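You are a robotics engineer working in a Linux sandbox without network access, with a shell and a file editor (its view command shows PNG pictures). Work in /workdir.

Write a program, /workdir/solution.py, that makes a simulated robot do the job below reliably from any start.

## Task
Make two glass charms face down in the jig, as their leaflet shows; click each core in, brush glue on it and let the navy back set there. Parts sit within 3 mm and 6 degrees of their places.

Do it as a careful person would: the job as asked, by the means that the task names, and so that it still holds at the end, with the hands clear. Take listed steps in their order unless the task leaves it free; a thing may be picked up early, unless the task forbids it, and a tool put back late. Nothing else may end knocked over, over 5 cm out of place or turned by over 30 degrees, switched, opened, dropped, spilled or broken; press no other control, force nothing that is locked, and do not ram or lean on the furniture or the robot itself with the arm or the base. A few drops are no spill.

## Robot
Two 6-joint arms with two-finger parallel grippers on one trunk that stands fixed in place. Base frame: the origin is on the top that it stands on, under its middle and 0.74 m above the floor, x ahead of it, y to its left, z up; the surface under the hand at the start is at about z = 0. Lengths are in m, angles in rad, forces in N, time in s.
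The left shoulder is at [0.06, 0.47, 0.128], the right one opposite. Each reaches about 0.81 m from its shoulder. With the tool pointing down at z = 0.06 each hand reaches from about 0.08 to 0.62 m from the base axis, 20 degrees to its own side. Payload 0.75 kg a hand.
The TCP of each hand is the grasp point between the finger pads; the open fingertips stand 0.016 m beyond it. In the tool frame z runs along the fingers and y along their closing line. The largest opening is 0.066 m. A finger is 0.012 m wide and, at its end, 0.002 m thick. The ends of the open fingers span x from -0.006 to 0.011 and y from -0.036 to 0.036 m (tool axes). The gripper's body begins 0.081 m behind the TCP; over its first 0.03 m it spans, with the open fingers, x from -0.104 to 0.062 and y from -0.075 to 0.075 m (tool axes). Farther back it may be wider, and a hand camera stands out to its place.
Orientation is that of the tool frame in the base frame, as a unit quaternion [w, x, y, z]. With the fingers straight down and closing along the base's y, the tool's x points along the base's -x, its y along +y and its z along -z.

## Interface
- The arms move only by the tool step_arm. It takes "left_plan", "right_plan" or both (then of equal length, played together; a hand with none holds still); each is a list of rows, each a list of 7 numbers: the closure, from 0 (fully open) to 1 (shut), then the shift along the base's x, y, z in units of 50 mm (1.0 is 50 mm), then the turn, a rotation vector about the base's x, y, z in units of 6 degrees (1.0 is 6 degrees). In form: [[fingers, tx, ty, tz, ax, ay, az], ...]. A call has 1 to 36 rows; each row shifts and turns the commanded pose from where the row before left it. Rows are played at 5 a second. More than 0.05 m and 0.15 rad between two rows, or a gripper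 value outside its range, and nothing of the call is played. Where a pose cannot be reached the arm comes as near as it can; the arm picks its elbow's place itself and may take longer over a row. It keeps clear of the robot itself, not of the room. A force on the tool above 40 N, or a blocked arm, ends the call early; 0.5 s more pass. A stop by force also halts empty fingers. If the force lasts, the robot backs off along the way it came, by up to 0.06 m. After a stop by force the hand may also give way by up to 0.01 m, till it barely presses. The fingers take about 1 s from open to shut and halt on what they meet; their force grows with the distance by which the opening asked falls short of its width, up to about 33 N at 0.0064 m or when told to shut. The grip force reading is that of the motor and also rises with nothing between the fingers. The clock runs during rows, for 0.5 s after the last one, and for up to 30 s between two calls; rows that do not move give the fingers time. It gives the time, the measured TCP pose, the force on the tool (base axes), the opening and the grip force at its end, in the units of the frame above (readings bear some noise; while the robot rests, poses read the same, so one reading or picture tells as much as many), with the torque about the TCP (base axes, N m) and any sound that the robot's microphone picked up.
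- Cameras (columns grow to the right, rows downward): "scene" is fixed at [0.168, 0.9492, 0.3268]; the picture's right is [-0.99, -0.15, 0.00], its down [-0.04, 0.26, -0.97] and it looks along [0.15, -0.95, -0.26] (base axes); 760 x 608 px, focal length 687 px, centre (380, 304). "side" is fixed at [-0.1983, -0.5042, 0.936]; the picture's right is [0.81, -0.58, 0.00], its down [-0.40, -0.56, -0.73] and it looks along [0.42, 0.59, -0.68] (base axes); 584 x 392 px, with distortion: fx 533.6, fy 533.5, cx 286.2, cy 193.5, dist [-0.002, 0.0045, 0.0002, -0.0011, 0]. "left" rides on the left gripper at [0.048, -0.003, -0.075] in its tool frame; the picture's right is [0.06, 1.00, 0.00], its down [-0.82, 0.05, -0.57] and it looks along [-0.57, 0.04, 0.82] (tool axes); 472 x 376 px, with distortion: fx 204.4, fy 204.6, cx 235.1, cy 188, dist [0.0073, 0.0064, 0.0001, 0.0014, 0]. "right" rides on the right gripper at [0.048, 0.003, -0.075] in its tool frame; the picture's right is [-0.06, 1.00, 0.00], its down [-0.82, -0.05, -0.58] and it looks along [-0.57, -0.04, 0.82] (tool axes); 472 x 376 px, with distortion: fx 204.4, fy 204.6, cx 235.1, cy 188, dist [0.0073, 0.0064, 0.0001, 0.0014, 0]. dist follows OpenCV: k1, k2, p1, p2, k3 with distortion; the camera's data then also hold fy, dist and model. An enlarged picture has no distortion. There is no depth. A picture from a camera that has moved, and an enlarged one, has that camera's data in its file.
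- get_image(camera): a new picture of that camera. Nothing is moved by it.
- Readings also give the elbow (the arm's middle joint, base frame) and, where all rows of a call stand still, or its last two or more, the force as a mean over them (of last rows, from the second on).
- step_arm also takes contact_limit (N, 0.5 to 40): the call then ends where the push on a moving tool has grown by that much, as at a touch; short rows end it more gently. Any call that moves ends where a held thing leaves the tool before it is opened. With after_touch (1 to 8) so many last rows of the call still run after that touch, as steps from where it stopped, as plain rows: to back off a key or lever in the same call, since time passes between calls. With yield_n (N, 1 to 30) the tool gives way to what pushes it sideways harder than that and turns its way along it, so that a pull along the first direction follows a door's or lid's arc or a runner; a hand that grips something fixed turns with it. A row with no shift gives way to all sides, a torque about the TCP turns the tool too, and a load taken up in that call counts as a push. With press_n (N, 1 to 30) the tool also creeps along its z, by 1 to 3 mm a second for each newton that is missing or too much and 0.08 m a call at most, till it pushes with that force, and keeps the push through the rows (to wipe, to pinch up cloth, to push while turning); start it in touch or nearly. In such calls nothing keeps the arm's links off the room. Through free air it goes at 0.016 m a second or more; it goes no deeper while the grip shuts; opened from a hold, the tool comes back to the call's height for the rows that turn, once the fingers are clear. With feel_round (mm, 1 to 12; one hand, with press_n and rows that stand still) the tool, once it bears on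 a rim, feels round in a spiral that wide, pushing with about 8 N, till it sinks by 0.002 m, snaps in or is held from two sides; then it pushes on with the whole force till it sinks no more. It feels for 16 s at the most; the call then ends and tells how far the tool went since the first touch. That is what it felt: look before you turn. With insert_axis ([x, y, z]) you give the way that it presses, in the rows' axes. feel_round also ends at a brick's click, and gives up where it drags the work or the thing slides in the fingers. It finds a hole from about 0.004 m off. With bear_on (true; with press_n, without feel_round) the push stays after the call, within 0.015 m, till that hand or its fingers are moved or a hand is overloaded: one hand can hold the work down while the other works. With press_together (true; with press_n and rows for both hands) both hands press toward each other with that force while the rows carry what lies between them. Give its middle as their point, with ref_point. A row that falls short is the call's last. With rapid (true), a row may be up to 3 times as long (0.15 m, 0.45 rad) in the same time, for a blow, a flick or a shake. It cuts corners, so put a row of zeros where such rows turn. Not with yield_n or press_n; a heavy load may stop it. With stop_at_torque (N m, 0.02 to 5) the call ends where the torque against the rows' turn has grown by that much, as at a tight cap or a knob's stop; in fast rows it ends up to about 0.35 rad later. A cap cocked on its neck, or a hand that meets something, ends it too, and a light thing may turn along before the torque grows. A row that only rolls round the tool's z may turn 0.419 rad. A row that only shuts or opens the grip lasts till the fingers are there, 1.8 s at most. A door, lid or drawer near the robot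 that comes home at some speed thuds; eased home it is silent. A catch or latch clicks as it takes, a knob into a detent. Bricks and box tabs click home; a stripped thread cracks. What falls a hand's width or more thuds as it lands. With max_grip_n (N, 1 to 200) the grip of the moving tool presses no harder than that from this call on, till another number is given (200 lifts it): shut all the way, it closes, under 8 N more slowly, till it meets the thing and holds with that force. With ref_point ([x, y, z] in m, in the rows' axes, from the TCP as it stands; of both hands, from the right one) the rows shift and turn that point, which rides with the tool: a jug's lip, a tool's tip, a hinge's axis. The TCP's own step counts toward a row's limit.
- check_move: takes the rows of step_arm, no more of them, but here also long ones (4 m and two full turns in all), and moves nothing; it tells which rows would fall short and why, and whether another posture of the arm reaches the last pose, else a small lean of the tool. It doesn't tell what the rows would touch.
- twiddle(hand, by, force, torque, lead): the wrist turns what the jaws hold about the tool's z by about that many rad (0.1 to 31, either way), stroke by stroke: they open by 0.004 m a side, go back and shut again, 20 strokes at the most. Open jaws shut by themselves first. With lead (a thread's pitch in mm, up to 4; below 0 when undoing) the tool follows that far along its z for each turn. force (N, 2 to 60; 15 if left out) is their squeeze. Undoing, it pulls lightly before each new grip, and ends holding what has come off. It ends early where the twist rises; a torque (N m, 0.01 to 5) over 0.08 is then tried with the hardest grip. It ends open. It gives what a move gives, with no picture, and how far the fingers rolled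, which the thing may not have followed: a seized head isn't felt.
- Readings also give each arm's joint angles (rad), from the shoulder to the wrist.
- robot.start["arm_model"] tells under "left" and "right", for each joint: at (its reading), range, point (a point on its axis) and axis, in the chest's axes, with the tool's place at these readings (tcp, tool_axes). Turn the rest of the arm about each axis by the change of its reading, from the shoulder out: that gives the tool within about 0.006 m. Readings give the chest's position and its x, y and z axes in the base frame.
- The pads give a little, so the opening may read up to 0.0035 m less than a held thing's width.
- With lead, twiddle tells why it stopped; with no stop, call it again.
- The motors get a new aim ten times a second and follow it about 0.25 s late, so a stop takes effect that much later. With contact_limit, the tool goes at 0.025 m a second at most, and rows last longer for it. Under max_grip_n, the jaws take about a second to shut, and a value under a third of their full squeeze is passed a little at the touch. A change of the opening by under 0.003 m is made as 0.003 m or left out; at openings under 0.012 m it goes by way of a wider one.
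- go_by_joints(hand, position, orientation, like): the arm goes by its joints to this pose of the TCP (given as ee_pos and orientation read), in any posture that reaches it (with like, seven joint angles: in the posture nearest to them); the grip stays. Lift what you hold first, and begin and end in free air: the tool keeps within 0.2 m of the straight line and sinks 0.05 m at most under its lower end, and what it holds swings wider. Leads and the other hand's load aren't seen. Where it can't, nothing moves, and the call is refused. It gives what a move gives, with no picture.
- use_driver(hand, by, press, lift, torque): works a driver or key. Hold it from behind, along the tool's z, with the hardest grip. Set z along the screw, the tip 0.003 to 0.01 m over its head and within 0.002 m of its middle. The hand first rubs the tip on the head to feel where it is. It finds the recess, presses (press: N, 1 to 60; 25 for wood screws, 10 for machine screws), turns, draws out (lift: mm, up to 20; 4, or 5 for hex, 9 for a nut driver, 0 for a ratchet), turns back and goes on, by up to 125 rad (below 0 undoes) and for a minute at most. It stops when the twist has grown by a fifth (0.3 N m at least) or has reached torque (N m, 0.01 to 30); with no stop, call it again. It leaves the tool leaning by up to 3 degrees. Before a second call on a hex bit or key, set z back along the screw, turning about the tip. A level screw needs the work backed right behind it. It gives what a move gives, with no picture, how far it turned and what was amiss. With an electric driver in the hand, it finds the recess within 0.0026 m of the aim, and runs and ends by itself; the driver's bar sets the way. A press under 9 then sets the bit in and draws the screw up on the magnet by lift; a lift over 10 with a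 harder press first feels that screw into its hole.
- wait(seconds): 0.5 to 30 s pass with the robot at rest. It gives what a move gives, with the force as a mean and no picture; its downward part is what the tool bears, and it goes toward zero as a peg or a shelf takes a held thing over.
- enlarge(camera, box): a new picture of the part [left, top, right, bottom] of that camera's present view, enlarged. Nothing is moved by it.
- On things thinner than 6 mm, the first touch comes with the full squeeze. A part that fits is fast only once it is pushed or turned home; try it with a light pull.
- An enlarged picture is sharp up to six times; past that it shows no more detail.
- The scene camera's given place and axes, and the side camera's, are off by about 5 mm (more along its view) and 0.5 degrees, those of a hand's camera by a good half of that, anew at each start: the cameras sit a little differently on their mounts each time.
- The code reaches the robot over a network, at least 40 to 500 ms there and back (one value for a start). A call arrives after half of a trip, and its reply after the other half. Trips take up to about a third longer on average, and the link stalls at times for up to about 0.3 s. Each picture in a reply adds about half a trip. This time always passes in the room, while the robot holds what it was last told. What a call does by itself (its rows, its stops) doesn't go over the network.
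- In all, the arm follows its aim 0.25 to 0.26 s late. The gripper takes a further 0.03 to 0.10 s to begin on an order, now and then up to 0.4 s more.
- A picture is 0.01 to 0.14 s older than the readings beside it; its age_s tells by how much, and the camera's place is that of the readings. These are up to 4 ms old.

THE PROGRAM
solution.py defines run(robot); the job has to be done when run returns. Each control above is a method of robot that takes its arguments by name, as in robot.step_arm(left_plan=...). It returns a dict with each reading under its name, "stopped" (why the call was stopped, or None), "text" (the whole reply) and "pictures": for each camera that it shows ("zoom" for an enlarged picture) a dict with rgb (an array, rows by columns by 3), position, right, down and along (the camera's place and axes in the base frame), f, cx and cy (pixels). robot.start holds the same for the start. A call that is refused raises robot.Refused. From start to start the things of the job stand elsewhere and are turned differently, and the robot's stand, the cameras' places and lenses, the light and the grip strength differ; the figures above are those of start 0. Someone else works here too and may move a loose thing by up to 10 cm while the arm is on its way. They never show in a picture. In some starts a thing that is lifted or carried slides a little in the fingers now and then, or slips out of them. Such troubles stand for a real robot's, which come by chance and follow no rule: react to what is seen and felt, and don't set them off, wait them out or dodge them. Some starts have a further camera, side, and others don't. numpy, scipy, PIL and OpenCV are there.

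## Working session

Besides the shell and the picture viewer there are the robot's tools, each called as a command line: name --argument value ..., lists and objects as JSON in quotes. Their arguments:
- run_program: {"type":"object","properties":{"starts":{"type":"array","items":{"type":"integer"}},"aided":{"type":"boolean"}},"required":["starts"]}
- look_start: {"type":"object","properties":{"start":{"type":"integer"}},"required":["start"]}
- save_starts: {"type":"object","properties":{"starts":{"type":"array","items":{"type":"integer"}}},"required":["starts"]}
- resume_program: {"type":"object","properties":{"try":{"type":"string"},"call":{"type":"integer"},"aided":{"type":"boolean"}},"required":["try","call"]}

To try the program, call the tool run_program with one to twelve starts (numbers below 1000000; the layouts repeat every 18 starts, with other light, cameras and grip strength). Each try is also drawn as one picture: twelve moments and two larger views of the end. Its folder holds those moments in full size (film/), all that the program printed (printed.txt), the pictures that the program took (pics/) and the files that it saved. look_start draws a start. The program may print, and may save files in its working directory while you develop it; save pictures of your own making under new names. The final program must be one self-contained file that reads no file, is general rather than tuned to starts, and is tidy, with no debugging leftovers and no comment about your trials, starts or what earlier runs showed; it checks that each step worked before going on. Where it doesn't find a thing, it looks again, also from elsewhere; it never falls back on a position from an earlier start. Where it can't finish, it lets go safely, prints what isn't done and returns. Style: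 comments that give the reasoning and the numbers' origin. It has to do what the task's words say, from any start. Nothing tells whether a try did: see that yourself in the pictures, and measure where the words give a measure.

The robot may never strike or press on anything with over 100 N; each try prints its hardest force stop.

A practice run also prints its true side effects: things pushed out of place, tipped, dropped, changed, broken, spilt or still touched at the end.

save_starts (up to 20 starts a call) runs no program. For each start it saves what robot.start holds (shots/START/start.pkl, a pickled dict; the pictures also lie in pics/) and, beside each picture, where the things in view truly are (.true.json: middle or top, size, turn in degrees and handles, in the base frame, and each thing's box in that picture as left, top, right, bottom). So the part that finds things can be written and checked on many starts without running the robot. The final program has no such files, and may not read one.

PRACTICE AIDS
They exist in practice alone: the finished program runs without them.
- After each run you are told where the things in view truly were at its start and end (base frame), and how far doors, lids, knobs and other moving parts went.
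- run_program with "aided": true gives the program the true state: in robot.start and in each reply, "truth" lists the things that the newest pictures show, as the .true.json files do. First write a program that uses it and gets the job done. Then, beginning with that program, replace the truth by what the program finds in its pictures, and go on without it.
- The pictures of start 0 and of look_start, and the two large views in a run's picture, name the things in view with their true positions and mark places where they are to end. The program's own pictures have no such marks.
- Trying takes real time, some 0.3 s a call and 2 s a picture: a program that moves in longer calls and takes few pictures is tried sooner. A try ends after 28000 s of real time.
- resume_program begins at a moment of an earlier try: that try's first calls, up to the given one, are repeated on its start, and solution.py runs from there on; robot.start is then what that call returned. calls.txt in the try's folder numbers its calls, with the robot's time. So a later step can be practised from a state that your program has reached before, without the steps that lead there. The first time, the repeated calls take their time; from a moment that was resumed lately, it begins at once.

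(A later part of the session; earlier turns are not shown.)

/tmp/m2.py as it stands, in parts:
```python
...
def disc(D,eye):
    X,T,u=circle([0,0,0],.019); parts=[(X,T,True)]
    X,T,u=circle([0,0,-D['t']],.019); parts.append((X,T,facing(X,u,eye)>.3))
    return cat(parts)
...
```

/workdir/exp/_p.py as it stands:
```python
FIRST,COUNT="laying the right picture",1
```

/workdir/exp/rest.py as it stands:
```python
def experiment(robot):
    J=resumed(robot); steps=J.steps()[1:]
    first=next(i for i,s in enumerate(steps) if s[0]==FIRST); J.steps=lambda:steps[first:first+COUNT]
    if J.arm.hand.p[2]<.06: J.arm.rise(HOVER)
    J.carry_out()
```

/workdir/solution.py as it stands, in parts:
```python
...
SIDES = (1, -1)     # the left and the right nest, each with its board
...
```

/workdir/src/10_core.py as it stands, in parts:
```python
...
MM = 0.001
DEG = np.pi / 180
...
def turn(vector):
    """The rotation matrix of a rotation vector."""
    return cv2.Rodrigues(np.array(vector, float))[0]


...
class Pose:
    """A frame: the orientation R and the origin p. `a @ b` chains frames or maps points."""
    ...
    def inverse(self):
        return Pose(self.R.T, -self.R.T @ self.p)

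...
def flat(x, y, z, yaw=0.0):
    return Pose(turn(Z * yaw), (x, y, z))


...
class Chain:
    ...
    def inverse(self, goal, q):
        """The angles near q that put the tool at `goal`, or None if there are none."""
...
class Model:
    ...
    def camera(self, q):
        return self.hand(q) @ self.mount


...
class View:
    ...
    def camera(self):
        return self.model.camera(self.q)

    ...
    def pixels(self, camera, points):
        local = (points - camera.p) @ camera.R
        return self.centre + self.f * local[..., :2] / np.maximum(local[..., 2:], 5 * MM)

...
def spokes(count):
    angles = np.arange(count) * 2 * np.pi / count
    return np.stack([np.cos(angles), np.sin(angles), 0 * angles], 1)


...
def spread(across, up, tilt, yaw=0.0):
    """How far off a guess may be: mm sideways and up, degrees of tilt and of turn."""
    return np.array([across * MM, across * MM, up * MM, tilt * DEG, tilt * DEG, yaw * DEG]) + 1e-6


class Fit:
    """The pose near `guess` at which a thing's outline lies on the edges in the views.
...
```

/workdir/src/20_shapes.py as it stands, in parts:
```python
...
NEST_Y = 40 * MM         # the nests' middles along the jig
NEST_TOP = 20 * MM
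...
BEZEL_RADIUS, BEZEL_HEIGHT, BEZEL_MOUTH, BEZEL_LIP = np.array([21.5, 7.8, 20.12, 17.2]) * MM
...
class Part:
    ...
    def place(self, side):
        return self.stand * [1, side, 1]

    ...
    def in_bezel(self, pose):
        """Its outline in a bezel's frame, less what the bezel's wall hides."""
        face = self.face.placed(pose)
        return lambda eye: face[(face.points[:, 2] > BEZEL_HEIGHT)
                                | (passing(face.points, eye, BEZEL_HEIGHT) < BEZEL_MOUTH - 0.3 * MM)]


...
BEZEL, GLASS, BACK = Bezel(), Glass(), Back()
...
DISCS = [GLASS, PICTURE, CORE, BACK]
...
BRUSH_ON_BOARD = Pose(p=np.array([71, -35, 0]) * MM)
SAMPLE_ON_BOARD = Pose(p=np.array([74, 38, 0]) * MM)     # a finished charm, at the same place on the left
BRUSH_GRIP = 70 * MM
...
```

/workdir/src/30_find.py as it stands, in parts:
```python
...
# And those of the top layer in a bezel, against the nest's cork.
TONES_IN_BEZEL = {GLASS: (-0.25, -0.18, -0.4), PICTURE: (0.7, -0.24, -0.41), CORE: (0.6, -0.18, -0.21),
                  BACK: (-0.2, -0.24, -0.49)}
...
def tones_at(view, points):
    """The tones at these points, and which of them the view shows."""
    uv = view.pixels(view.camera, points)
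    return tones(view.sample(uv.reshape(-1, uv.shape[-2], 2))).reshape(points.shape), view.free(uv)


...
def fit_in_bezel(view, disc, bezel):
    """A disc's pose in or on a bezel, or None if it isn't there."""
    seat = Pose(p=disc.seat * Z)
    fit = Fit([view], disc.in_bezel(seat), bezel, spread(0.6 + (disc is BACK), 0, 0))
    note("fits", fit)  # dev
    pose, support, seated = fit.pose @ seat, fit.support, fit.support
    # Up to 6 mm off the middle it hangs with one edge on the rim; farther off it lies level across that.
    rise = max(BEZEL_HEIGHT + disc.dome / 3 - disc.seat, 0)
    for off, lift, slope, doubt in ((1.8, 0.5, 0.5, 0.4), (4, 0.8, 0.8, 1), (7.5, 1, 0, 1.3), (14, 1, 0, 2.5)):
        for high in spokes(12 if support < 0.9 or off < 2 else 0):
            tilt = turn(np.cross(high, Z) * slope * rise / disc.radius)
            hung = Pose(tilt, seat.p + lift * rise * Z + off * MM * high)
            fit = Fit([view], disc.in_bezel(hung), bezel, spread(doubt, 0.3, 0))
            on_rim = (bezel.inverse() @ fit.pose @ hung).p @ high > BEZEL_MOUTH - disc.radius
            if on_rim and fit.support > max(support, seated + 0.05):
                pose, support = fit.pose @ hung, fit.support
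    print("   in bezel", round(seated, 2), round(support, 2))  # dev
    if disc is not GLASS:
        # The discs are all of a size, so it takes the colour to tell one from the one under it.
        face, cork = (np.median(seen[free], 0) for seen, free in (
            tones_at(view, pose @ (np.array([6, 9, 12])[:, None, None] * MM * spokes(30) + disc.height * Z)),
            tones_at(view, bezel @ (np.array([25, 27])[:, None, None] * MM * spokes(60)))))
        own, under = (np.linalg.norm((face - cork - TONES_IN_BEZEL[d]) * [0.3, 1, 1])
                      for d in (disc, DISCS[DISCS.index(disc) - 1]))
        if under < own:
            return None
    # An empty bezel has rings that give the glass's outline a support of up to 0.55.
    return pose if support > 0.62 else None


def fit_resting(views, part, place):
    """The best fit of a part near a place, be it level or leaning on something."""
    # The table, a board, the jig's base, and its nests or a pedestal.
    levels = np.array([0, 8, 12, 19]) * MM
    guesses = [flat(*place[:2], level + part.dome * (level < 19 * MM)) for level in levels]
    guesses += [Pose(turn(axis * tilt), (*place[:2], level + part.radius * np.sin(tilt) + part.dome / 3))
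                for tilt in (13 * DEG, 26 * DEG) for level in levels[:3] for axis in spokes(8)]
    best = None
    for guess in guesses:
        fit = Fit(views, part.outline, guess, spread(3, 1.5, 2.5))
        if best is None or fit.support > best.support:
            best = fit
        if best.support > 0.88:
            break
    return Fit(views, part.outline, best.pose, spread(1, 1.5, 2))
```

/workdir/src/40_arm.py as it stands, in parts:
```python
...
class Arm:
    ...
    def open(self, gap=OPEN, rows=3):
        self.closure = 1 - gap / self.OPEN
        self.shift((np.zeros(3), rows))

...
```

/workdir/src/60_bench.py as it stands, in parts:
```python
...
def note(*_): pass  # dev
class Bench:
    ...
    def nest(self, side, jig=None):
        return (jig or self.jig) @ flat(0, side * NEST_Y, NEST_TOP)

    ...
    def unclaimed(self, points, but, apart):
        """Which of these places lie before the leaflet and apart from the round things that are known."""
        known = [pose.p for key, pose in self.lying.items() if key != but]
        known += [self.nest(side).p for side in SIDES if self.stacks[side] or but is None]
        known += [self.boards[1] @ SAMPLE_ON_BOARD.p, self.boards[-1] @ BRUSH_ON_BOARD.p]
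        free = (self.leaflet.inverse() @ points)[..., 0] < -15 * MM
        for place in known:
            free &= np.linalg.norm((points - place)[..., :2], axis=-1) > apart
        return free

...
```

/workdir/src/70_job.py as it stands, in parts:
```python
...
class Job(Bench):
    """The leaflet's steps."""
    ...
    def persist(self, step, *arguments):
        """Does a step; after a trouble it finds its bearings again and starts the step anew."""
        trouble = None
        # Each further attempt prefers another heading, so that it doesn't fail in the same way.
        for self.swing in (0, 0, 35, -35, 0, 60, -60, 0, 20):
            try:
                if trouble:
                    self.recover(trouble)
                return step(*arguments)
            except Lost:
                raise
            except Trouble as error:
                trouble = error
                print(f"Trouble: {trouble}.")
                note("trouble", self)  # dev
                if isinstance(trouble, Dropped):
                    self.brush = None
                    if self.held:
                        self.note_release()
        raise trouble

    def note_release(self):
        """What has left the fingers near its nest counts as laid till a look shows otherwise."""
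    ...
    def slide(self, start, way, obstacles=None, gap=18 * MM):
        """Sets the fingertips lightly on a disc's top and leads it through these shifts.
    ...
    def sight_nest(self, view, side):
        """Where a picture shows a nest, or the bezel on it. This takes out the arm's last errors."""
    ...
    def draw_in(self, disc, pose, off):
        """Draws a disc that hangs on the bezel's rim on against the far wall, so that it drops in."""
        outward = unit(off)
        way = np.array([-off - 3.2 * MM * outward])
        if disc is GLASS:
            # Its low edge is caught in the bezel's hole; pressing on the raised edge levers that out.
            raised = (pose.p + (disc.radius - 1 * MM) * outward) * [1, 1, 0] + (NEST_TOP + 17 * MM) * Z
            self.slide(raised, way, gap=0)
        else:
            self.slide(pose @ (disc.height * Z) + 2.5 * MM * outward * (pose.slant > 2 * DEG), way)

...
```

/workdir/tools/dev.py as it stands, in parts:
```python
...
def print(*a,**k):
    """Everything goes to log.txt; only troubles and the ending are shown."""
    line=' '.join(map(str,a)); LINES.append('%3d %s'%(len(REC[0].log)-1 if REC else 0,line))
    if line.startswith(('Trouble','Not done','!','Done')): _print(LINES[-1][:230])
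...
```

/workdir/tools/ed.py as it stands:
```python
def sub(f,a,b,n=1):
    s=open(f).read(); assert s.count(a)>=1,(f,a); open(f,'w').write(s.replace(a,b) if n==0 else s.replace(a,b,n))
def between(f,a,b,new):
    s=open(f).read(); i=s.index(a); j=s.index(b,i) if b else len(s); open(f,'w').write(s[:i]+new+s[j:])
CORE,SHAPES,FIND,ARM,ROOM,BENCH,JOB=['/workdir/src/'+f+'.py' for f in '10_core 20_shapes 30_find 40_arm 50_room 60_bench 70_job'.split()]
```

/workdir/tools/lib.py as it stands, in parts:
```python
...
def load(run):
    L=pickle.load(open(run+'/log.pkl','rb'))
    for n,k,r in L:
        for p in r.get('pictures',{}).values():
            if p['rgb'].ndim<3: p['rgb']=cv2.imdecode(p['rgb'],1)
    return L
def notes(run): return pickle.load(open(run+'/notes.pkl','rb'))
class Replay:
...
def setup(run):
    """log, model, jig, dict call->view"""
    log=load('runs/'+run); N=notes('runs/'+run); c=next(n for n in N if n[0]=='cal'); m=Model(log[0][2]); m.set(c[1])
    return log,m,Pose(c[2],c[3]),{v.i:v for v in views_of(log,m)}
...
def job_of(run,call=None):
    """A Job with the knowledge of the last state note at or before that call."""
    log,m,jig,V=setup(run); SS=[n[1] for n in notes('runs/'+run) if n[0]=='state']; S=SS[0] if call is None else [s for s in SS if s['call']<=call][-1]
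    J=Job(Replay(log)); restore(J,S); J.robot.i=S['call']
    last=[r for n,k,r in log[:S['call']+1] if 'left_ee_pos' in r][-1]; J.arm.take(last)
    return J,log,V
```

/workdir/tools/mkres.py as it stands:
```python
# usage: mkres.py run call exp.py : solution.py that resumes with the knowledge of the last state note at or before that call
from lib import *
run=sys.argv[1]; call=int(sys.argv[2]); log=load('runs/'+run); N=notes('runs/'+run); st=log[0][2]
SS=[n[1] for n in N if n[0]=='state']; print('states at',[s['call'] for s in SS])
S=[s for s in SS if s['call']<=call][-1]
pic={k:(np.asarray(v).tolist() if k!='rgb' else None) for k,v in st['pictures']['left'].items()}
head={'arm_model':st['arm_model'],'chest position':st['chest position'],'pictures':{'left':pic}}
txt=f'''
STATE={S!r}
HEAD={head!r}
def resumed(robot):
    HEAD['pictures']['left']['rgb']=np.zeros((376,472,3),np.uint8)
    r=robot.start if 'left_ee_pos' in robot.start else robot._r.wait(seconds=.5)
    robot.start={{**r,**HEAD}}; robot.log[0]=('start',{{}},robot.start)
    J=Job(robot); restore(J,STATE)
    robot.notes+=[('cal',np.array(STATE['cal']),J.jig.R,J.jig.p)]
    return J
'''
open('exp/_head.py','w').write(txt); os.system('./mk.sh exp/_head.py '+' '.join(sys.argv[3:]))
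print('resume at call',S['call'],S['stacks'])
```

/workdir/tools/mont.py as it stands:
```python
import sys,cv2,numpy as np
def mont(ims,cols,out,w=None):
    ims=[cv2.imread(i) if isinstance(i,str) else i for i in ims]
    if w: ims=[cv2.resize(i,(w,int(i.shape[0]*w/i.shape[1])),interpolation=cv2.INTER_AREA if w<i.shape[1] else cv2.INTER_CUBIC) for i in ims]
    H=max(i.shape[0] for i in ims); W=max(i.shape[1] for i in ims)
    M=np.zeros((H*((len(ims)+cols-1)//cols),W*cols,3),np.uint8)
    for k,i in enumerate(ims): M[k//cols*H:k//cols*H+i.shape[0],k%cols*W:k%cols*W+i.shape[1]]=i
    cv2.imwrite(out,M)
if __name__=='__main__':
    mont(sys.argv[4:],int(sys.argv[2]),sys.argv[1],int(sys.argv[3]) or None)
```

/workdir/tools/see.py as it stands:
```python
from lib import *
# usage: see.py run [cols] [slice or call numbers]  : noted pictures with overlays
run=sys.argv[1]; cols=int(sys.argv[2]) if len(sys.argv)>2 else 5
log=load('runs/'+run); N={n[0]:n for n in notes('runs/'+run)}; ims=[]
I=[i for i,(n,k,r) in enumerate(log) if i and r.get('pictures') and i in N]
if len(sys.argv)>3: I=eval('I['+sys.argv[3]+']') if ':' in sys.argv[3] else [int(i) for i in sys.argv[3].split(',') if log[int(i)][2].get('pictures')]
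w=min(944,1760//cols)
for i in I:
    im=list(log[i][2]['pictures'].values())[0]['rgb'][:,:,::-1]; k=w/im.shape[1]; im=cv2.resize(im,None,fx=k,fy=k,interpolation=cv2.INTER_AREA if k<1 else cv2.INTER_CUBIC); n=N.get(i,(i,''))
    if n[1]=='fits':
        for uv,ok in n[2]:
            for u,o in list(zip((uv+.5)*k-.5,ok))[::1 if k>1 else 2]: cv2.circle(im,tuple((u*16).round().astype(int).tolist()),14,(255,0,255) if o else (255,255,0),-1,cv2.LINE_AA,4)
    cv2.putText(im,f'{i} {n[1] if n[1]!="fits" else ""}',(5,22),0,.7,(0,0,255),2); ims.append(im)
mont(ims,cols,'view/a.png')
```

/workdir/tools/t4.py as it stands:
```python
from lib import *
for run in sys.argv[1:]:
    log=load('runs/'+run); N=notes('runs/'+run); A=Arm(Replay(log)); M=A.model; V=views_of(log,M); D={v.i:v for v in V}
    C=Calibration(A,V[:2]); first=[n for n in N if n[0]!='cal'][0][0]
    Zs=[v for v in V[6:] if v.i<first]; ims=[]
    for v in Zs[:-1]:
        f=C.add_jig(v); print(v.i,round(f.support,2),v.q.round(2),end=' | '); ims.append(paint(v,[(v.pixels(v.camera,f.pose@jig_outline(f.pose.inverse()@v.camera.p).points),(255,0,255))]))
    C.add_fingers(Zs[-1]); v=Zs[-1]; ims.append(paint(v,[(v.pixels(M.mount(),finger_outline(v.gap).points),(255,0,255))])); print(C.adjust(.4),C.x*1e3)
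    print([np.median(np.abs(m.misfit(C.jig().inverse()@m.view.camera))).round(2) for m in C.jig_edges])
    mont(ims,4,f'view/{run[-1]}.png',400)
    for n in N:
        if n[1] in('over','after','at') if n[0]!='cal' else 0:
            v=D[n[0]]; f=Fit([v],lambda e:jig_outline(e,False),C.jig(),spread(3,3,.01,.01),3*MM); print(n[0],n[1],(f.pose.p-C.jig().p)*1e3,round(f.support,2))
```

View /workdir/view/a.png

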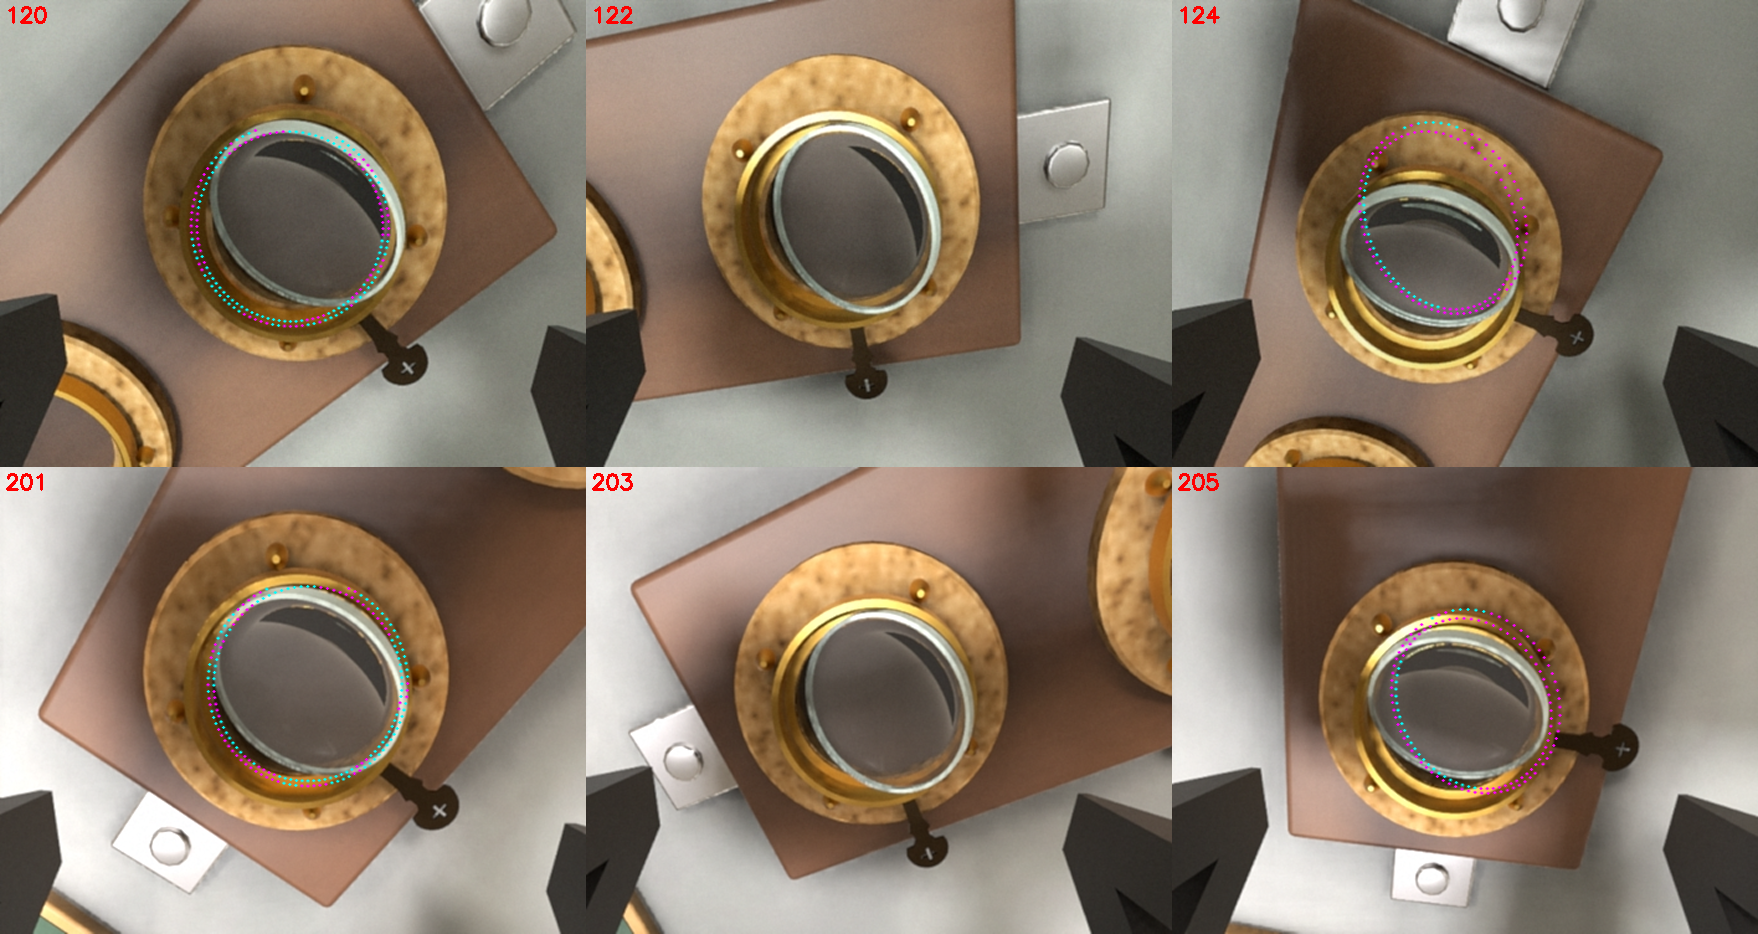

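```bash
cd /workdir && cat > tools/t1.py <<'EOF'
from lib import *
J,log,V=job_of('080_start72',190)
print(J.boards[1].p*1e3,J.boards[1].yaw/DEG,J.boards[1]@SAMPLE_ON_BOARD.p*1e3, J.leaflet.p*1e3)
for i in (190,192):
    print([t for t in log[i][2]['truth'] if t['name'][:3] in('sam',)])
print(J.unclaimed(np.array([.371,.4008,.02]),(GLASS,1),.01))
print(J.boards[1].inverse()@np.array([.36989,.40343,0])*1e3)
EOF
python tools/t1.py; sed -n 20,66p src/10_core.py; grep -n "class Fit" -A60 src/10_core.py; sed -n 88,108p src/20_shapes.py; python tools/see.py 080_start72 3 188,190,192
```

```text
[309.43 360.48   0.  ] 8.158125681796232 [377.29 408.6    0.  ] [530. 261.   0.]
[{'name': 'sample charm', 'centre': [0.376, 0.403, 0.014], 'size': [0.043, 0.061, 0.013], 'yaw': -82.0, 'tilt': 0, 'foot_top_z': [0.008, 0.021]}]
[{'name': 'sample charm', 'centre': [0.376, 0.403, 0.014], 'size': [0.043, 0.061, 0.013], 'yaw': -82.0, 'tilt': 0, 'foot_top_z': [0.008, 0.021]}]
True
[65.94 33.93 -0.  ]
def wrap(angle):
    return (angle + np.pi) % (2 * np.pi) - np.pi


def turn(vector):
    """The rotation matrix of a rotation vector."""
    return cv2.Rodrigues(np.array(vector, float))[0]


def turn_between(first, second):
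    """The rotation vector, in base axes, that takes one orientation to another."""
    return Rotation.from_matrix(second @ first.T).as_rotvec()


class Pose:
    """A frame: the orientation R and the origin p. `a @ b` chains frames or maps points."""

    def __init__(self, R=np.eye(3), p=(0, 0, 0)):
        self.R, self.p = R, np.array(p, float)

    def __matmul__(self, other):
        if isinstance(other, Pose):
            return Pose(self.R @ other.R, self.R @ other.p + self.p)
        return np.asarray(other) @ self.R.T + self.p

    def inverse(self):
        return Pose(self.R.T, -self.R.T @ self.p)

    def shifted(self, by):
        return Pose(self.R, self.p + by)

    def nudged(self, x):
        """Shifted by x[:3] and turned about its own origin by x[3:], both in base axes."""
        return Pose(turn(x[3:]) @ self.R, self.p + x[:3])

    @property
    def yaw(self):
        return np.arctan2(self.R[1, 0], self.R[0, 0])

    @property
    def slant(self):
        return np.arccos(np.clip(self.R[2, 2], -1, 1))


def flat(x, y, z, yaw=0.0):
    return Pose(turn(Z * yaw), (x, y, z))

332:class Fit:
333-    """The pose near `guess` at which a thing's outline lies on the edges in the views.
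334-
335-    `outline` gives the edges that are sharp from an eye's place. Many trial poses vote first,
336-    so that a pattern or a neighbour's edge can't lead astray; least squares then finish.
337-    `support` is the share of the outline that has an edge at the end. Edges of more than
338-    `contrast` count alike.
339-    """
340-    TRIALS = np.random.default_rng(0).normal(size=(2500, 6))
341-
342-    def __init__(self, views, outline, guess, doubt, axes=np.eye(3), contrast=0.2):
343-        self.cameras, self.pose, self.support, self.matches = [v.camera for v in views], guess, 0.0, []
344-        self.views, self.outline, self.contrast = views, outline, contrast
345-        basis = np.kron(np.eye(2), axes) * doubt
346-        self.posed = lambda x: guess.nudged(basis @ x)
347-        try:
348-            x = self.vote(self.vote(self.vote(np.zeros(6), 1), 0.35), 0.12)
349-            for reach in (4, 2.5):
350-                self.match(x, reach)
351-                x = least_squares(self.misfit, np.ones(6), reach / 4, x, 2)
352-        except Unseen:
353-            return
354-        self.pose = self.posed(x)
355-        self.on_edge = np.concatenate([m.found for m in self.matches]) & (np.abs(self.misfit(x)) < 1.2)
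356-        self.support = self.on_edge.mean()
357-
358-    def eyes(self, x):
359-        back = self.posed(x).inverse()
360-        return [back @ camera for camera in self.cameras]
361-
362-    def match(self, x, reach):
363-        self.matches = [Matches(view, eye, self.outline(eye.p), reach) for view, eye in zip(self.views, self.eyes(x))]
364-
365-    def misfit(self, x):
366-        return np.concatenate([m.misfit(eye) for m, eye in zip(self.matches, self.eyes(x))])
367-
368-    def vote(self, x, width):
369-        def slopes():
370-            ahead = [self.eyes(x + 0.01 * e) for e in np.eye(6)]
371-            return [np.stack([m.moved(eyes[i]) for eyes in ahead]) / 0.01 for i, m in enumerate(self.matches)]
372-        self.match(x, 1)
373-        scatter = width * max(np.linalg.norm(s, axis=0).max() for s in slopes())
374-        if scatter < 0.7:
375-            return x
376-        self.match(x, np.ceil(2.5 * scatter) + 1)
377-        trials = width * self.TRIALS
378-        votes = sum(m.votes(trials @ s, max(scatter / 4, 1), self.contrast) for m, s in zip(self.matches, slopes()))
379-        votes /= sum(len(m.points) for m in self.matches)
380-        return x + trials[np.argmax(votes - 0.008 * ((x + trials) ** 2).sum(1))]
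    left, right = (segment(border * X + side * 22 * MM * Y, border * X + side * 42 * MM * Y, -X, [1, 0, -1], 20)
                   for side in (-1, 1))
    return lambda eye: left + right


BEZEL_RADIUS, BEZEL_HEIGHT, BEZEL_MOUTH, BEZEL_LIP = np.array([21.5, 7.8, 20.12, 17.2]) * MM
TAB_TOP = 7.3 * MM
PINS = 24.3 * MM * spokes(8)[1::2]     # around each nest; they leave a bezel 0.8 mm of play


def passing(points, eye, z):
    """How far from the z axis the lines of sight to these points cross the height z."""
    at = points + (eye - points) * (z - points[:, 2:]) / (eye[2] - points[:, 2:])
    return np.hypot(at[:, 0], at[:, 1])


def rim_outline(eye):
    """Both edges of a bezel's top. Polished brass is bright or dark as the light falls."""
    return circle(BEZEL_RADIUS, BEZEL_HEIGHT, 0, 96) + circle(BEZEL_MOUTH, BEZEL_HEIGHT, 0, 96)
```

View /workdir/view/a.png

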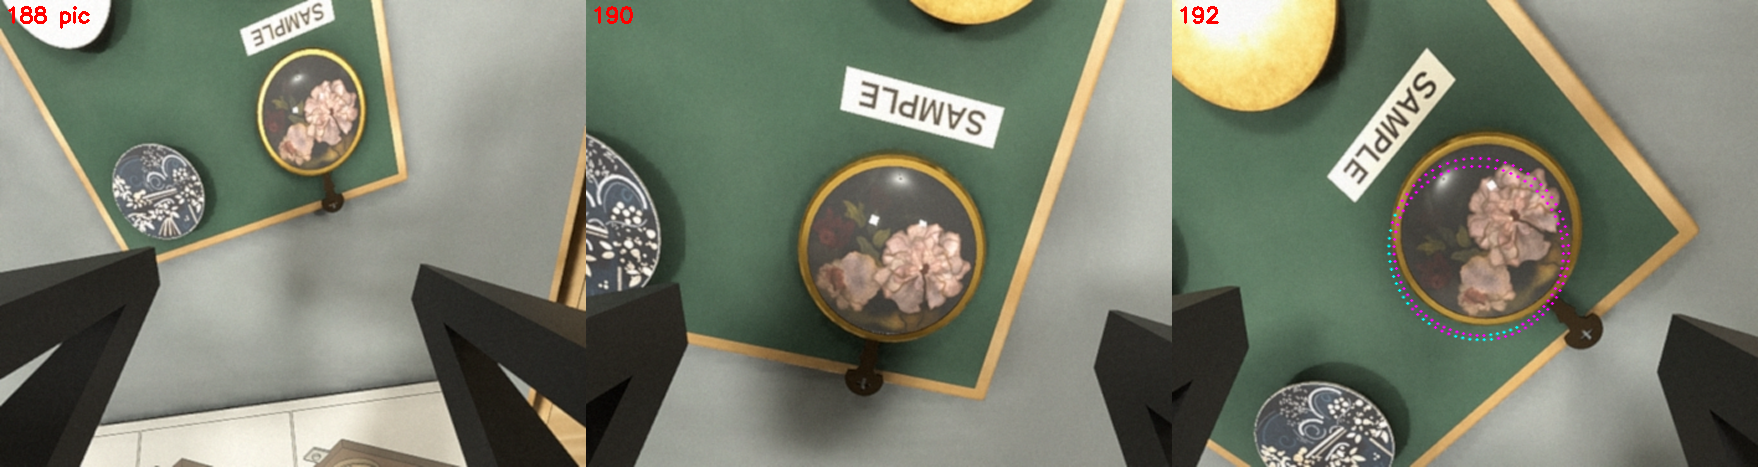

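```bash
cd /workdir && cat > tools/t2.py <<'EOF'
from lib import *
for run in sorted(glob.glob('runs/062_*'))[:8]:
    L=pickle.load(open(run+'/log.pkl','rb')); T={}
    for n,k,r in L[:40]:
        for t in r.get('truth',[]) or []:
            if t['centre'][1]>.27 and t['name'][:3] in('sam','gla','nav'): T.setdefault(t['name'][:3],t)
    if len(T)<3: continue
    yaw=(T['gla']['yaw']+90)*DEG; R=turn(Z*yaw); b=np.array(T['gla']['centre'])-R@GLASS.place(1)
    c=np.array(T['sam']['centre']); a=(T['sam']['yaw']+90)*DEG
    print(run,(R.T@(c-turn(Z*a)@(9*MM*X)-b))[:2]*1e3,T['sam']['yaw']-T['gla']['yaw'],T['sam']['size'])
EOF
python tools/t2.py; ls tools | tr '\n' ' '; cat > tools/mkinsp.py <<'EOF'
from lib import *
# collects every look into a bezel (picture, arm angles, what was looked for, truth) from the dev runs
KEY={'glass':'gla','picture':'pic','core':'ink','back':'nav'}
out=[]
for path in sorted(glob.glob('runs/*/log.txt')):
    run=path.split('/')[1]
    if int(run[:3])<47: continue
    lines=[l.split() for l in open(path) if l.strip() and l.split()[0].isdigit()]
    I=[(j,int(l[0])) for j,l in enumerate(lines) if l[1:3]==['in','bezel']]
    if not I: continue
    try: log,m,jig,V=setup(run); SS=[n[1] for n in notes('runs/'+run) if n[0]=='state']; cal=next(n for n in notes('runs/'+run) if n[0]=='cal')[1]
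    except Exception as e: print(run,'x'); continue
    for j,i in I:
        if i not in V or not log[i][2].get('truth'): continue
        nxt=[l for l in lines[j+1:j+4] if int(l[0])==i]
        v=V[i]; cam=v.camera; hit=cam.p+cam.R[:,2]*0
        S=[s for s in SS if s['call']<=i]
        ray=None
        # the nest nearest to the picture's middle
        d={s:np.linalg.norm(v.pixels(cam,(jig@flat(0,s*NEST_Y,NEST_TOP)).p[None])[0]-np.array(v.rgb.shape[1::-1])/2) for s in SIDES}
        side=min(d,key=d.get)
        T=log[i][2]['truth']; bz=[t for t in T if t['name'][:3]=='bra' and t['centre'][2]>.02 and abs(t['centre'][1]-(.2 if side>0 else .12))<.01]
        if not bz: continue
        c=np.array(bz[0]['centre'])-turn(Z*(bz[0]['yaw']+90)*DEG)@(9.5*MM*X)
        near={t['name'][:3]:(np.array(t['centre'])-c*[1,1,0],t['tilt']) for t in T if t['name'][:3] in KEY.values() and np.linalg.norm((np.array(t['centre'])-c)[:2])<.03}
        # which disc: the last one that was sighted for a pick
        names=[l[1] for l in lines[:j] if l[1] in KEY and l[2] in('1','-1')]
        if not names: continue
        out.append(dict(run=run,i=i,side=side,disc=names[-1],near=near,old=lines[j][3:]))
pickle.dump(out,open('view/insp.pkl','wb')); print(len(out))
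for o in out:
    n=o['near'].get(KEY[o['disc']])
    if o['disc']=='glass' and (n is None or n[1]>2): print(o['run'],o['i'],o['side'],n and (n[0]*1e3,n[1]),o['old'])
EOF
python tools/mkinsp.py
```

```text
runs/062_start42 [70.08 34.62] 0.0 [0.043, 0.061, 0.013]
runs/062_start43 [69.16 33.98] 0.0 [0.043, 0.061, 0.013]
runs/062_start44 [70.15 35.26] 0.0 [0.043, 0.061, 0.013]
runs/062_start45 [69.8  34.39] 0.0 [0.043, 0.061, 0.013]
runs/062_start46 [70.08 34.62] 0.0 [0.043, 0.061, 0.013]
runs/062_start47 [69.57 33.65] 0.0 [0.043, 0.061, 0.013]
runs/062_start48 [69.94 35.91] 0.0 [0.043, 0.061, 0.013]
runs/062_start49 [70.38 34.8 ] 0.0 [0.043, 0.061, 0.013]
cal1.py cal2.py calls.py crop.py dev.py dims.py drops.py e.py e70.py e71.py e_brush.py e_flats.py ed.py endyaw.py firstmiss.py held.py jl.py kin.py lanes.py lib.py meas.py mkres.py mont.py over.py path.py reach.py reach2.py rnd.py rnd2.py rolls.py see.py still.py t1.py t10.py t11.py t12.py t13.py t14.py t15.py t16.py t17.py t18.py t19.py t2.py t20.py t21.py t22.py t23.py t24.py t25.py t26.py t27.py t28.py t29.py t3.py t30.py t31.py t32.py t33.py t34.py t35.py t36.py t37.py t38.py t39.py t4.py t40.py t41.py t42.py t43.py t5.py t6.py t7.py t8.py t9.py tq.py trace.py truth.py unused.py v.py yawbez.py yawplot.py yaws.py yawsrc.py 426
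047_start7 178 -1 (array([-0.51,  1.5 , 23.  ]), 11) ['0.42', '0.73']
047_start7 192 -1 (array([-0.5 ,  2.17, 23.  ]), 12) ['0.39', '0.6']
055_start27 106 1 None ['0.44', '0.44']
060_start36 150 -1 (array([ 2.5, -3. , 23. ]), 24) ['0.34', '0.98']
062_start52 158 1 (array([ 1.5,  1. , 23. ]), 16) ['0.37', '0.72']
080_start25 216 -1 (array([ 1.5,  0. , 23. ]), 13) ['0.39', '0.94']
080_start41 157 1 (array([ 0.5 , -1.83, 24.  ]), 18) ['0.43', '1.0']
080_start41 201 -1 (array([ 0.5,  3. , 24. ]), 28) ['0.41', '0.48']
080_start72 120 1 (array([ 0.5,  4. , 24. ]), 29) ['0.43', '0.43']
```

```bash
cd /workdir && grep -n "def spread" -A4 src/10_core.py && cat > tools/e_hang.py <<'EOF'
from ed import *
sub(SHAPES,"SAMPLE_ON_BOARD = Pose(p=np.array([74, 38, 0]) * MM)","SAMPLE_ON_BOARD = Pose(p=np.array([70, 35, 0]) * MM)")
between(FIND,"    # Up to 6 mm off the middle it hangs","    print(\"   in bezel\"",'''    # Up to 6 mm off the middle it hangs with one edge on the rim; farther off it lies level across that.
    rise = max(BEZEL_HEIGHT + disc.dome / 3 - disc.seat, 0)
    rests = [(off, disc.seat + lift * rise, slope * rise / disc.radius, spread(doubt, 0.3, 0))
             for off, lift, slope, doubt in ((1.8, 0.5, 0.5, 0.4), (4, 0.8, 0.8, 1), (7.5, 1, 0, 1.3), (14, 1, 0, 2.5))]
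    if disc is GLASS:
        # Its dome lies in the bezel's hole like a ball in a socket, so it can stay at any slant.
        rests += [(slant / 10, 5 * MM, slant * DEG, spread(0.6, 0.3, 2, 8)) for slant in (14, 21, 28, 35, 42)]
    for off, height, slant, doubt in rests:
        for high in spokes(12 if support < 0.9 or off < 2 else 0):
            hung = Pose(turn(np.cross(high, Z) * slant), height * Z + off * MM * high)
            fit = Fit([view], disc.in_bezel(hung), bezel, doubt)
            on_rim = (bezel.inverse() @ fit.pose @ hung).p @ high > BEZEL_MOUTH - disc.radius
            if on_rim and fit.support > max(support, seated + 0.05):
                pose, support = fit.pose @ hung, fit.support
''')
EOF
python tools/e_hang.py; cat > tools/t3.py <<'EOF'
from lib import *
import time, multiprocessing as mp
cv2.setNumThreads(1)
O=pickle.load(open('view/insp.pkl','rb'))
def work(run):
    res=[]; log,m,jig,V=setup(run); G=globals(); got=[]
    G['print']=lambda *a:got.append(a)
    J=Job(Replay(log)); J.jig=jig; J.stacks={1:[BEZEL],-1:[BEZEL]}
    cases=[(o['i'],o['side'],o['near'].get('gla'),o['old']) for o in O if o['run']==run and o['disc']=='glass']
    # empty bezels
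    for l in open(f'runs/{run}/log.txt'):
        w=l.split()
        if w[1:3]==['bezel','at'] and int(w[0]) in V and int(run[:3]) in(55,60,62,80):
            v=V[int(w[0])]; side=min(SIDES,key=lambda s:np.linalg.norm(v.pixels(v.camera,J.nest(s).p[None])[0]-np.array(v.rgb.shape[1::-1])/2))
            cases.append((int(w[0]),side,None,'empty'))
    for i,side,T,old in cases:
        t=time.time()
        try: b=J.sight_nest(V[i],side)
        except Trouble: continue
        p=fit_in_bezel(V[i],GLASS,b)
        res.append((run,i,T and ((T[0]*1e3)[:2].round(1),T[1]),old,got[-1][1:],p and (((p.p-b.p)*1e3).round(1),round(p.slant/DEG)),round(time.time()-t,1)))
    return res
with mp.Pool(os.cpu_count()) as P: R=sum(P.map(work,sorted({o['run'] for o in O if o['disc']=='glass'}),1),[])
E=[r for r in R if r[2] is None]; print('empty',len(E),np.sort([r[4][1] for r in E])[-12:])
S=[r for r in R if r[2] and r[2][1]<=2]; print('seated',len(S),np.sort([r[4][0] for r in S])[:8],'misjudged',[r for r in S if r[5] is None or r[5][1]>2])
for r in R:
    if r[2] and r[2][1]>2 or (r[2] is None and r[5]): print(r)
print('time',max(r[6] for r in R),np.median([r[6] for r in R]))
EOF
nproc; time OMP_NUM_THREADS=1 OPENBLAS_NUM_THREADS=1 python tools/t3.py
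```

```text
327:def spread(across, up, tilt, yaw=0.0):
328-    """How far off a guess may be: mm sideways and up, degrees of tilt and of turn."""
329-    return np.array([across * MM, across * MM, up * MM, tilt * DEG, tilt * DEG, yaw * DEG]) + 1e-6
330-
331-
2
   in bezel 0.9 0.9
   in bezel 0.86 0.86
   in bezel 0.95 0.95
   in bezel 0.95 0.95
   in bezel 0.92 0.92
   in bezel 0.96 0.96
   in bezel 0.9 0.9
   in bezel 0.94 0.94
   in bezel 0.89 0.89
   in bezel 0.96 0.96
   in bezel 0.44 0.52
   in bezel 0.94 0.94
   in bezel 0.87 0.87
   in bezel 0.9 0.9
   in bezel 0.89 0.89
   in bezel 0.87 0.87
   in bezel 0.97 0.97
   in bezel 0.84 0.84
   in bezel 0.94 0.94
   in bezel 0.87 0.87
   in bezel 0.88 0.88
   in bezel 0.86 0.86
   in bezel 0.84 0.84
   in bezel 0.99 0.99
   in bezel 0.95 0.95
   in bezel 0.94 0.94
   in bezel 0.86 0.86
   in bezel 0.89 0.89
   in bezel 0.95 0.95multiprocessing.pool.RemoteTraceback: 
"""
Traceback (most recent call last):
  File "/workdir/tools/t3.py", line 21, in work
    res.append((run,i,T and ((T[0]*1e3)[:2].round(1),T[1]),old,got[-1][1:],p and (((p.p-b.p)*1e3).round(1),round(p.slant/DEG)),round(time.time()-t,1)))
                                                               ~~~^^^^
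IndexError: list index out of range
"""

The above exception was the direct cause of the following exception:

Traceback (most recent call last):
  File "/workdir/tools/t3.py", line 23, in <module>
    with mp.Pool(os.cpu_count()) as P: R=sum(P.map(work,sorted({o['run'] for o in O if o['disc']=='glass'}),1),[])
                                             ~~~~~^^^^^^^^^^^^^^^^^^^^^^^^^^^^^^^^^^^^^^^^^^^^^^^^^^^^^^^^^^^^
IndexError: list index out of range

real	1m3.528s
user	1m37.625s
sys	0m25.130s
```

```bash
cd /workdir && sed -i "s/G=globals(); got=\[\]/G=fit_in_bezel.__globals__; got=[]/; s/in(55,60,62,80)/in(60,62,80)/" tools/t3.py && time OMP_NUM_THREADS=1 OPENBLAS_NUM_THREADS=1 python tools/t3.py
```

```text
empty 66 [0.58 0.59 0.59 0.59 0.59 0.59 0.6  0.6  0.6  0.6  0.62 0.62]
seated 104 [0.78 0.81 0.82 0.82 0.82 0.82 0.82 0.82] misjudged []
('047_start7', 178, (array([-0.5,  1.5]), 11), ['0.42', '0.73'], (np.float64(0.42), np.float64(0.86)), (array([-0.3,  1.2,  4.9]), 11), 2.6)
('047_start7', 192, (array([-0.5,  2.2]), 12), ['0.39', '0.6'], (np.float64(0.39), np.float64(0.79)), (array([-0.5,  1.6,  4.5]), 15), 2.7)
('060_start36', 150, (array([ 2.5, -3. ]), 24), ['0.34', '0.98'], (np.float64(0.34), np.float64(0.98)), (array([ 2.2, -2. ,  5.1]), 14), 0.5)
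('060_start36', 67, None, 'empty', (np.float64(0.41), np.float64(0.62)), (array([-1.1,  0.6,  4.8]), 8), 2.8)
('062_start52', 158, (array([1.5, 1. ]), 16), ['0.37', '0.72'], (np.float64(0.36), np.float64(0.89)), (array([1.5, 1.2, 4.4]), 16), 3.2)
('080_start25', 216, (array([1.5, 0. ]), 13), ['0.39', '0.94'], (np.float64(0.39), np.float64(0.94)), (array([ 1.6, -0. ,  3.9]), 12), 0.8)
('080_start41', 157, (array([ 0.5, -1.8]), 18), ['0.43', '1.0'], (np.float64(0.43), np.float64(1.0)), (array([ 1. , -1.7,  4.6]), 12), 0.8)
('080_start41', 201, (array([0.5, 3. ]), 28), ['0.41', '0.48'], (np.float64(0.41), np.float64(0.8)), (array([0.7, 3.1, 4.7]), 30), 3.1)
('080_start72', 120, (array([0.5, 4. ]), 29), ['0.43', '0.43'], (np.float64(0.43), np.float64(0.73)), (array([-0.1,  3.4,  5.2]), 29), 3.2)
time 3.5 2.6
real	3m37.448s
user	5m33.737s
sys	1m32.058s
```

```bash
cd /workdir && sed -i 's/^    return pose if support > 0.62 else None/    return pose if support > THRESH else None/' src/30_find.py && sed -i 's/^TONES_IN_BEZEL = /THRESH = 0.62\nTONES_IN_BEZEL = /' src/30_find.py && python - <<'EOF'
s=open('/workdir/tools/t3.py').read()
s=s.replace("G['print']=lambda *a:got.append(a)","G['print']=lambda *a:got.append(a); G['THRESH']=0")
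s=s.replace("        res.append((run,i,","""        ring,fr=tones_at(V[i],p@(np.array([18.65])[:,None,None]*MM*spokes(96)+GLASS.height*Z)); ck,f2=tones_at(V[i],b@(np.array([25,27])[:,None,None]*MM*spokes(60)))
        RING.append((run,i,T and T[1],got[-1][2],ring[0]-np.median(ck[f2],0),(b.inverse()@p).R,(b.inverse()@p).p,b.inverse()@V[i].camera.p))
        res.append((run,i,""").replace("res=[];","res=[]; RING=[];").replace("    return res\n","    return RING\n")
s=s[:s.index("E=[r for")]+"pickle.dump(R,open('view/ring.pkl','wb'))\n"
open('/workdir/tools/t4.py','w').write(s)
EOF
OMP_NUM_THREADS=1 OPENBLAS_NUM_THREADS=1 python tools/t4.py; cat > tools/t5.py <<'EOF'
from lib import *
R=pickle.load(open('view/ring.pkl','rb'))
groups={'empty':[r for r in R if r[2] is None],'seated':[r for r in R if r[2] is not None and r[2]<=2],'hung':[r for r in R if r[2] and r[2]>2]}
for g,rs in groups.items():
    M=np.array([np.median(r[4],0) for r in rs]); print(g,len(rs),'median tone',np.percentile(M,[0,5,50,95,100],axis=0).T.round(2).tolist())
    for y,l in((-.2,-.5),(-.25,-.3),(-.3,-.5)):
        s=np.array([((r[4][:,2]<y)&(r[4][:,0]>l)).mean() for r in rs]); print('   ',y,l,np.percentile(s,[0,5,50,95,100]))
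EOF
python tools/t5.py
```

```text
empty 66 median tone [[-0.57, -0.53, -0.32, -0.17, -0.05], [-0.01, 0.0, 0.03, 0.1, 0.12], [0.21, 0.22, 0.26, 0.47, 0.57]]
    -0.2 -0.5 [0. 0. 0. 0. 0.]
    -0.25 -0.3 [0. 0. 0. 0. 0.]
    -0.3 -0.5 [0. 0. 0. 0. 0.]
seated 104 median tone [[0.09, 0.15, 0.26, 0.33, 0.36], [-0.29, -0.28, -0.27, -0.26, -0.25], [-0.4, -0.39, -0.37, -0.34, -0.33]]
    -0.2 -0.5 [0.78 0.91 1.   1.   1.  ]
    -0.25 -0.3 [0.77 0.86 1.   1.   1.  ]
    -0.3 -0.5 [0.72 0.81 0.98 1.   1.  ]
hung 8 median tone [[0.48, 0.49, 0.56, 0.67, 0.68], [-0.31, -0.31, -0.3, -0.28, -0.28], [-0.42, -0.42, -0.41, -0.4, -0.4]]
    -0.2 -0.5 [1. 1. 1. 1. 1.]
    -0.25 -0.3 [0.96 0.97 1.   1.   1.  ]
    -0.3 -0.5 [0.99 0.99 1.   1.   1.  ]
```

```bash
cd /workdir && cat > tools/e_ring.py <<'EOF'
from ed import *
sub(FIND,"THRESH = 0.62\n","")
between(FIND,"    if disc is not GLASS:\n        # The discs are all","\n\ndef fit_resting",'''    # The discs and the bezel's rings are all of a size, so it takes the colour to tell one from what is under it.
    radii = np.array([18.65] if disc is GLASS else [6, 9, 12])
    face, cork = (np.median(seen[free], 0) for seen, free in (
        tones_at(view, pose @ (radii[:, None, None] * MM * spokes(60) + disc.height * Z)),
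        tones_at(view, bezel @ (np.array([25, 27])[:, None, None] * MM * spokes(60)))))
    if disc is GLASS:
        # Its pale ring is bluer than the cork by 0.35; bare brass is yellower by 0.25.
        there = face[2] < cork[2] - 0.1
    else:
        own, under = (np.linalg.norm((face - cork - TONES_IN_BEZEL[d]) * [0.3, 1, 1])
                      for d in (disc, DISCS[DISCS.index(disc) - 1]))
        there = own < under
    return pose if there and support > 0.6 else None
''')
sub(JOB,'''            raised = (pose.p + (disc.radius - 1 * MM) * outward) * [1, 1, 0] + (NEST_TOP + 17 * MM) * Z
            self.slide(raised, way, gap=0)''','''            raised = pose.p + (disc.radius * np.cos(pose.slant) - 1 * MM) * outward
            # One picture can make its slant seem 10 degrees less than it is.
            self.slide(raised + (disc.height + disc.radius * np.sin(pose.slant + 15 * DEG)) * Z, way, gap=0)''')
sub(BENCH,'''        known += [self.boards[1] @ SAMPLE_ON_BOARD.p, self.boards[-1] @ BRUSH_ON_BOARD.p]
        free = (self.leaflet.inverse() @ points)[..., 0] < -15 * MM
        for place in known:
            free &= np.linalg.norm((points - place)[..., :2], axis=-1) > apart
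''','''        # No disc stays on the sample's dome or on the brush, but their rims pass for one up to 10 mm beside them.
        rounded = [self.boards[1] @ SAMPLE_ON_BOARD.p, self.boards[-1] @ BRUSH_ON_BOARD.p]
        free = (self.leaflet.inverse() @ points)[..., 0] < -15 * MM
        for place, least in [(place, apart) for place in known] + [(place, max(apart, 15 * MM)) for place in rounded]:
            free &= np.linalg.norm((points - place)[..., :2], axis=-1) > least
''')
EOF
python tools/e_ring.py; echo 'FIRST,COUNT="laying the left glass",1' > exp/_p.py; python tools/mkres.py 080_start72 115 exp/_p.py exp/rest.py
```

```text
built
states at [39, 39, 70, 97, 115, 120, 200, 264, 272, 280, 293, 307, 318]
resume at call 115 {1: 1, -1: 1}
```

resume_program --try "080_start72" --call 115 --aided true

```text
start 72: the program ran to its end; ended at 344 s after 37 calls; force stops 0; side effects: none; picture: runs/081_start72/film.png
truly, at the start (base frame, m): brass bezel middle [0.447, 0.154, 0.004], turned 99.0 degrees; glass cabochon middle [0.224, 0.382, 0.018], turned -82.0 degrees; picture disc middle [0.313, 0.324, 0.019], turned -82.0 degrees; navy card back middle [0.384, 0.333, 0.019], turned -82.0 degrees; brass bezel middle [0.192, 0.097, 0.004], turned 159.0 degrees; glass cabochon middle [0.33, -0.083, 0.018], turned -93.0 degrees; picture disc middle [0.413, -0.017, 0.019], turned -93.0 degrees; navy card back middle [0.485, -0.02, 0.019], turned -93.0 degrees; inked core middle [0.303, 0.393, 0.02], turned -82.0 degrees; inked core middle [0.41, -0.087, 0.02], turned -93.0 degrees; brush glue middle [0.475, -0.09, 0.068], turned -93.0 degrees; right layer board middle [0.407, -0.052, 0.022], turned -93.0 degrees; spine strap middle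 [0.285, -0.199, 0.021], turned -90.0 degrees; sample charm middle [0.377, 0.403, 0.014], turned -82.0 degrees; left layer board middle [0.303, 0.358, 0.009], turned -82.0 degrees; trim board middle [0.285, -0.225, 0.008], turned -90.0 degrees
truly, at the end (base frame, m): brass bezel middle [0.344, 0.2, 0.024], turned -90.0 degrees; glass cabochon middle [0.339, 0.204, 0.026], turned -87.0 degrees; picture disc middle [0.313, 0.324, 0.019], turned -82.0 degrees; navy card back middle [0.384, 0.333, 0.019], turned -82.0 degrees; brass bezel middle [0.345, 0.12, 0.024], turned -91.0 degrees; glass cabochon middle [0.33, -0.083, 0.018], turned -93.0 degrees; picture disc middle [0.413, -0.017, 0.019], turned -93.0 degrees; navy card back middle [0.485, -0.02, 0.019], turned -93.0 degrees; inked core middle [0.303, 0.393, 0.02], turned -82.0 degrees; inked core middle [0.41, -0.087, 0.02], turned -93.0 degrees; left layer board middle [0.303, 0.358, 0.009], turned -82.0 degrees; sample charm middle [0.376, 0.403, 0.014], turned -82.0 degrees; album front cover middle [0.425, -0.375, 0.018], turned -90.0 degrees; album back cover middle [0.285, -0.375, 0.012], turned -90.0 degrees; album page middle [0.425, -0.463, 0.017], turned -90.0 degrees; page board middle [0.425, -0.375, 0.008], turned -90.0 degrees
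  4 Trouble: the glass isn't seen between the fingers.
  7 Trouble: the glass isn't seen between the fingers.
 13 Trouble: the glass isn't seen between the fingers.
 16 Trouble: the glass isn't seen between the fingers.
 19 Trouble: the glass isn't seen between the fingers.
 22 Trouble: the glass isn't seen between the fingers.
 25 Trouble: the glass isn't seen between the fingers.
 28 Trouble: the glass isn't seen between the fingers.
 31 Trouble: the glass isn't seen between the fingers.
 31 Not done, because the glass isn't seen between the fingers: laying the left glass.
```

```bash
cd /workdir && cat > tools/e_gap.py <<'EOF'
from ed import *
sub(JOB,'''                note("trouble", self)  # dev
                if isinstance(trouble, Dropped):
                    self.brush = None
                    if self.held:
                        self.note_release()
''','''                # The thinnest thing that it holds, the brush, is 16 mm thick.
                if isinstance(trouble, Dropped) or self.arm.gap < 10 * MM:
                    self.brush = None
                    if self.held:
                        self.note_release()
                note("trouble", self)  # dev
''')
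EOF
python tools/e_gap.py; python tools/mkres.py 080_start72 115 exp/_p.py exp/rest.py
```

```text
built
states at [39, 39, 70, 97, 115, 120, 200, 264, 272, 280, 293, 307, 318]
resume at call 115 {1: 1, -1: 1}
```

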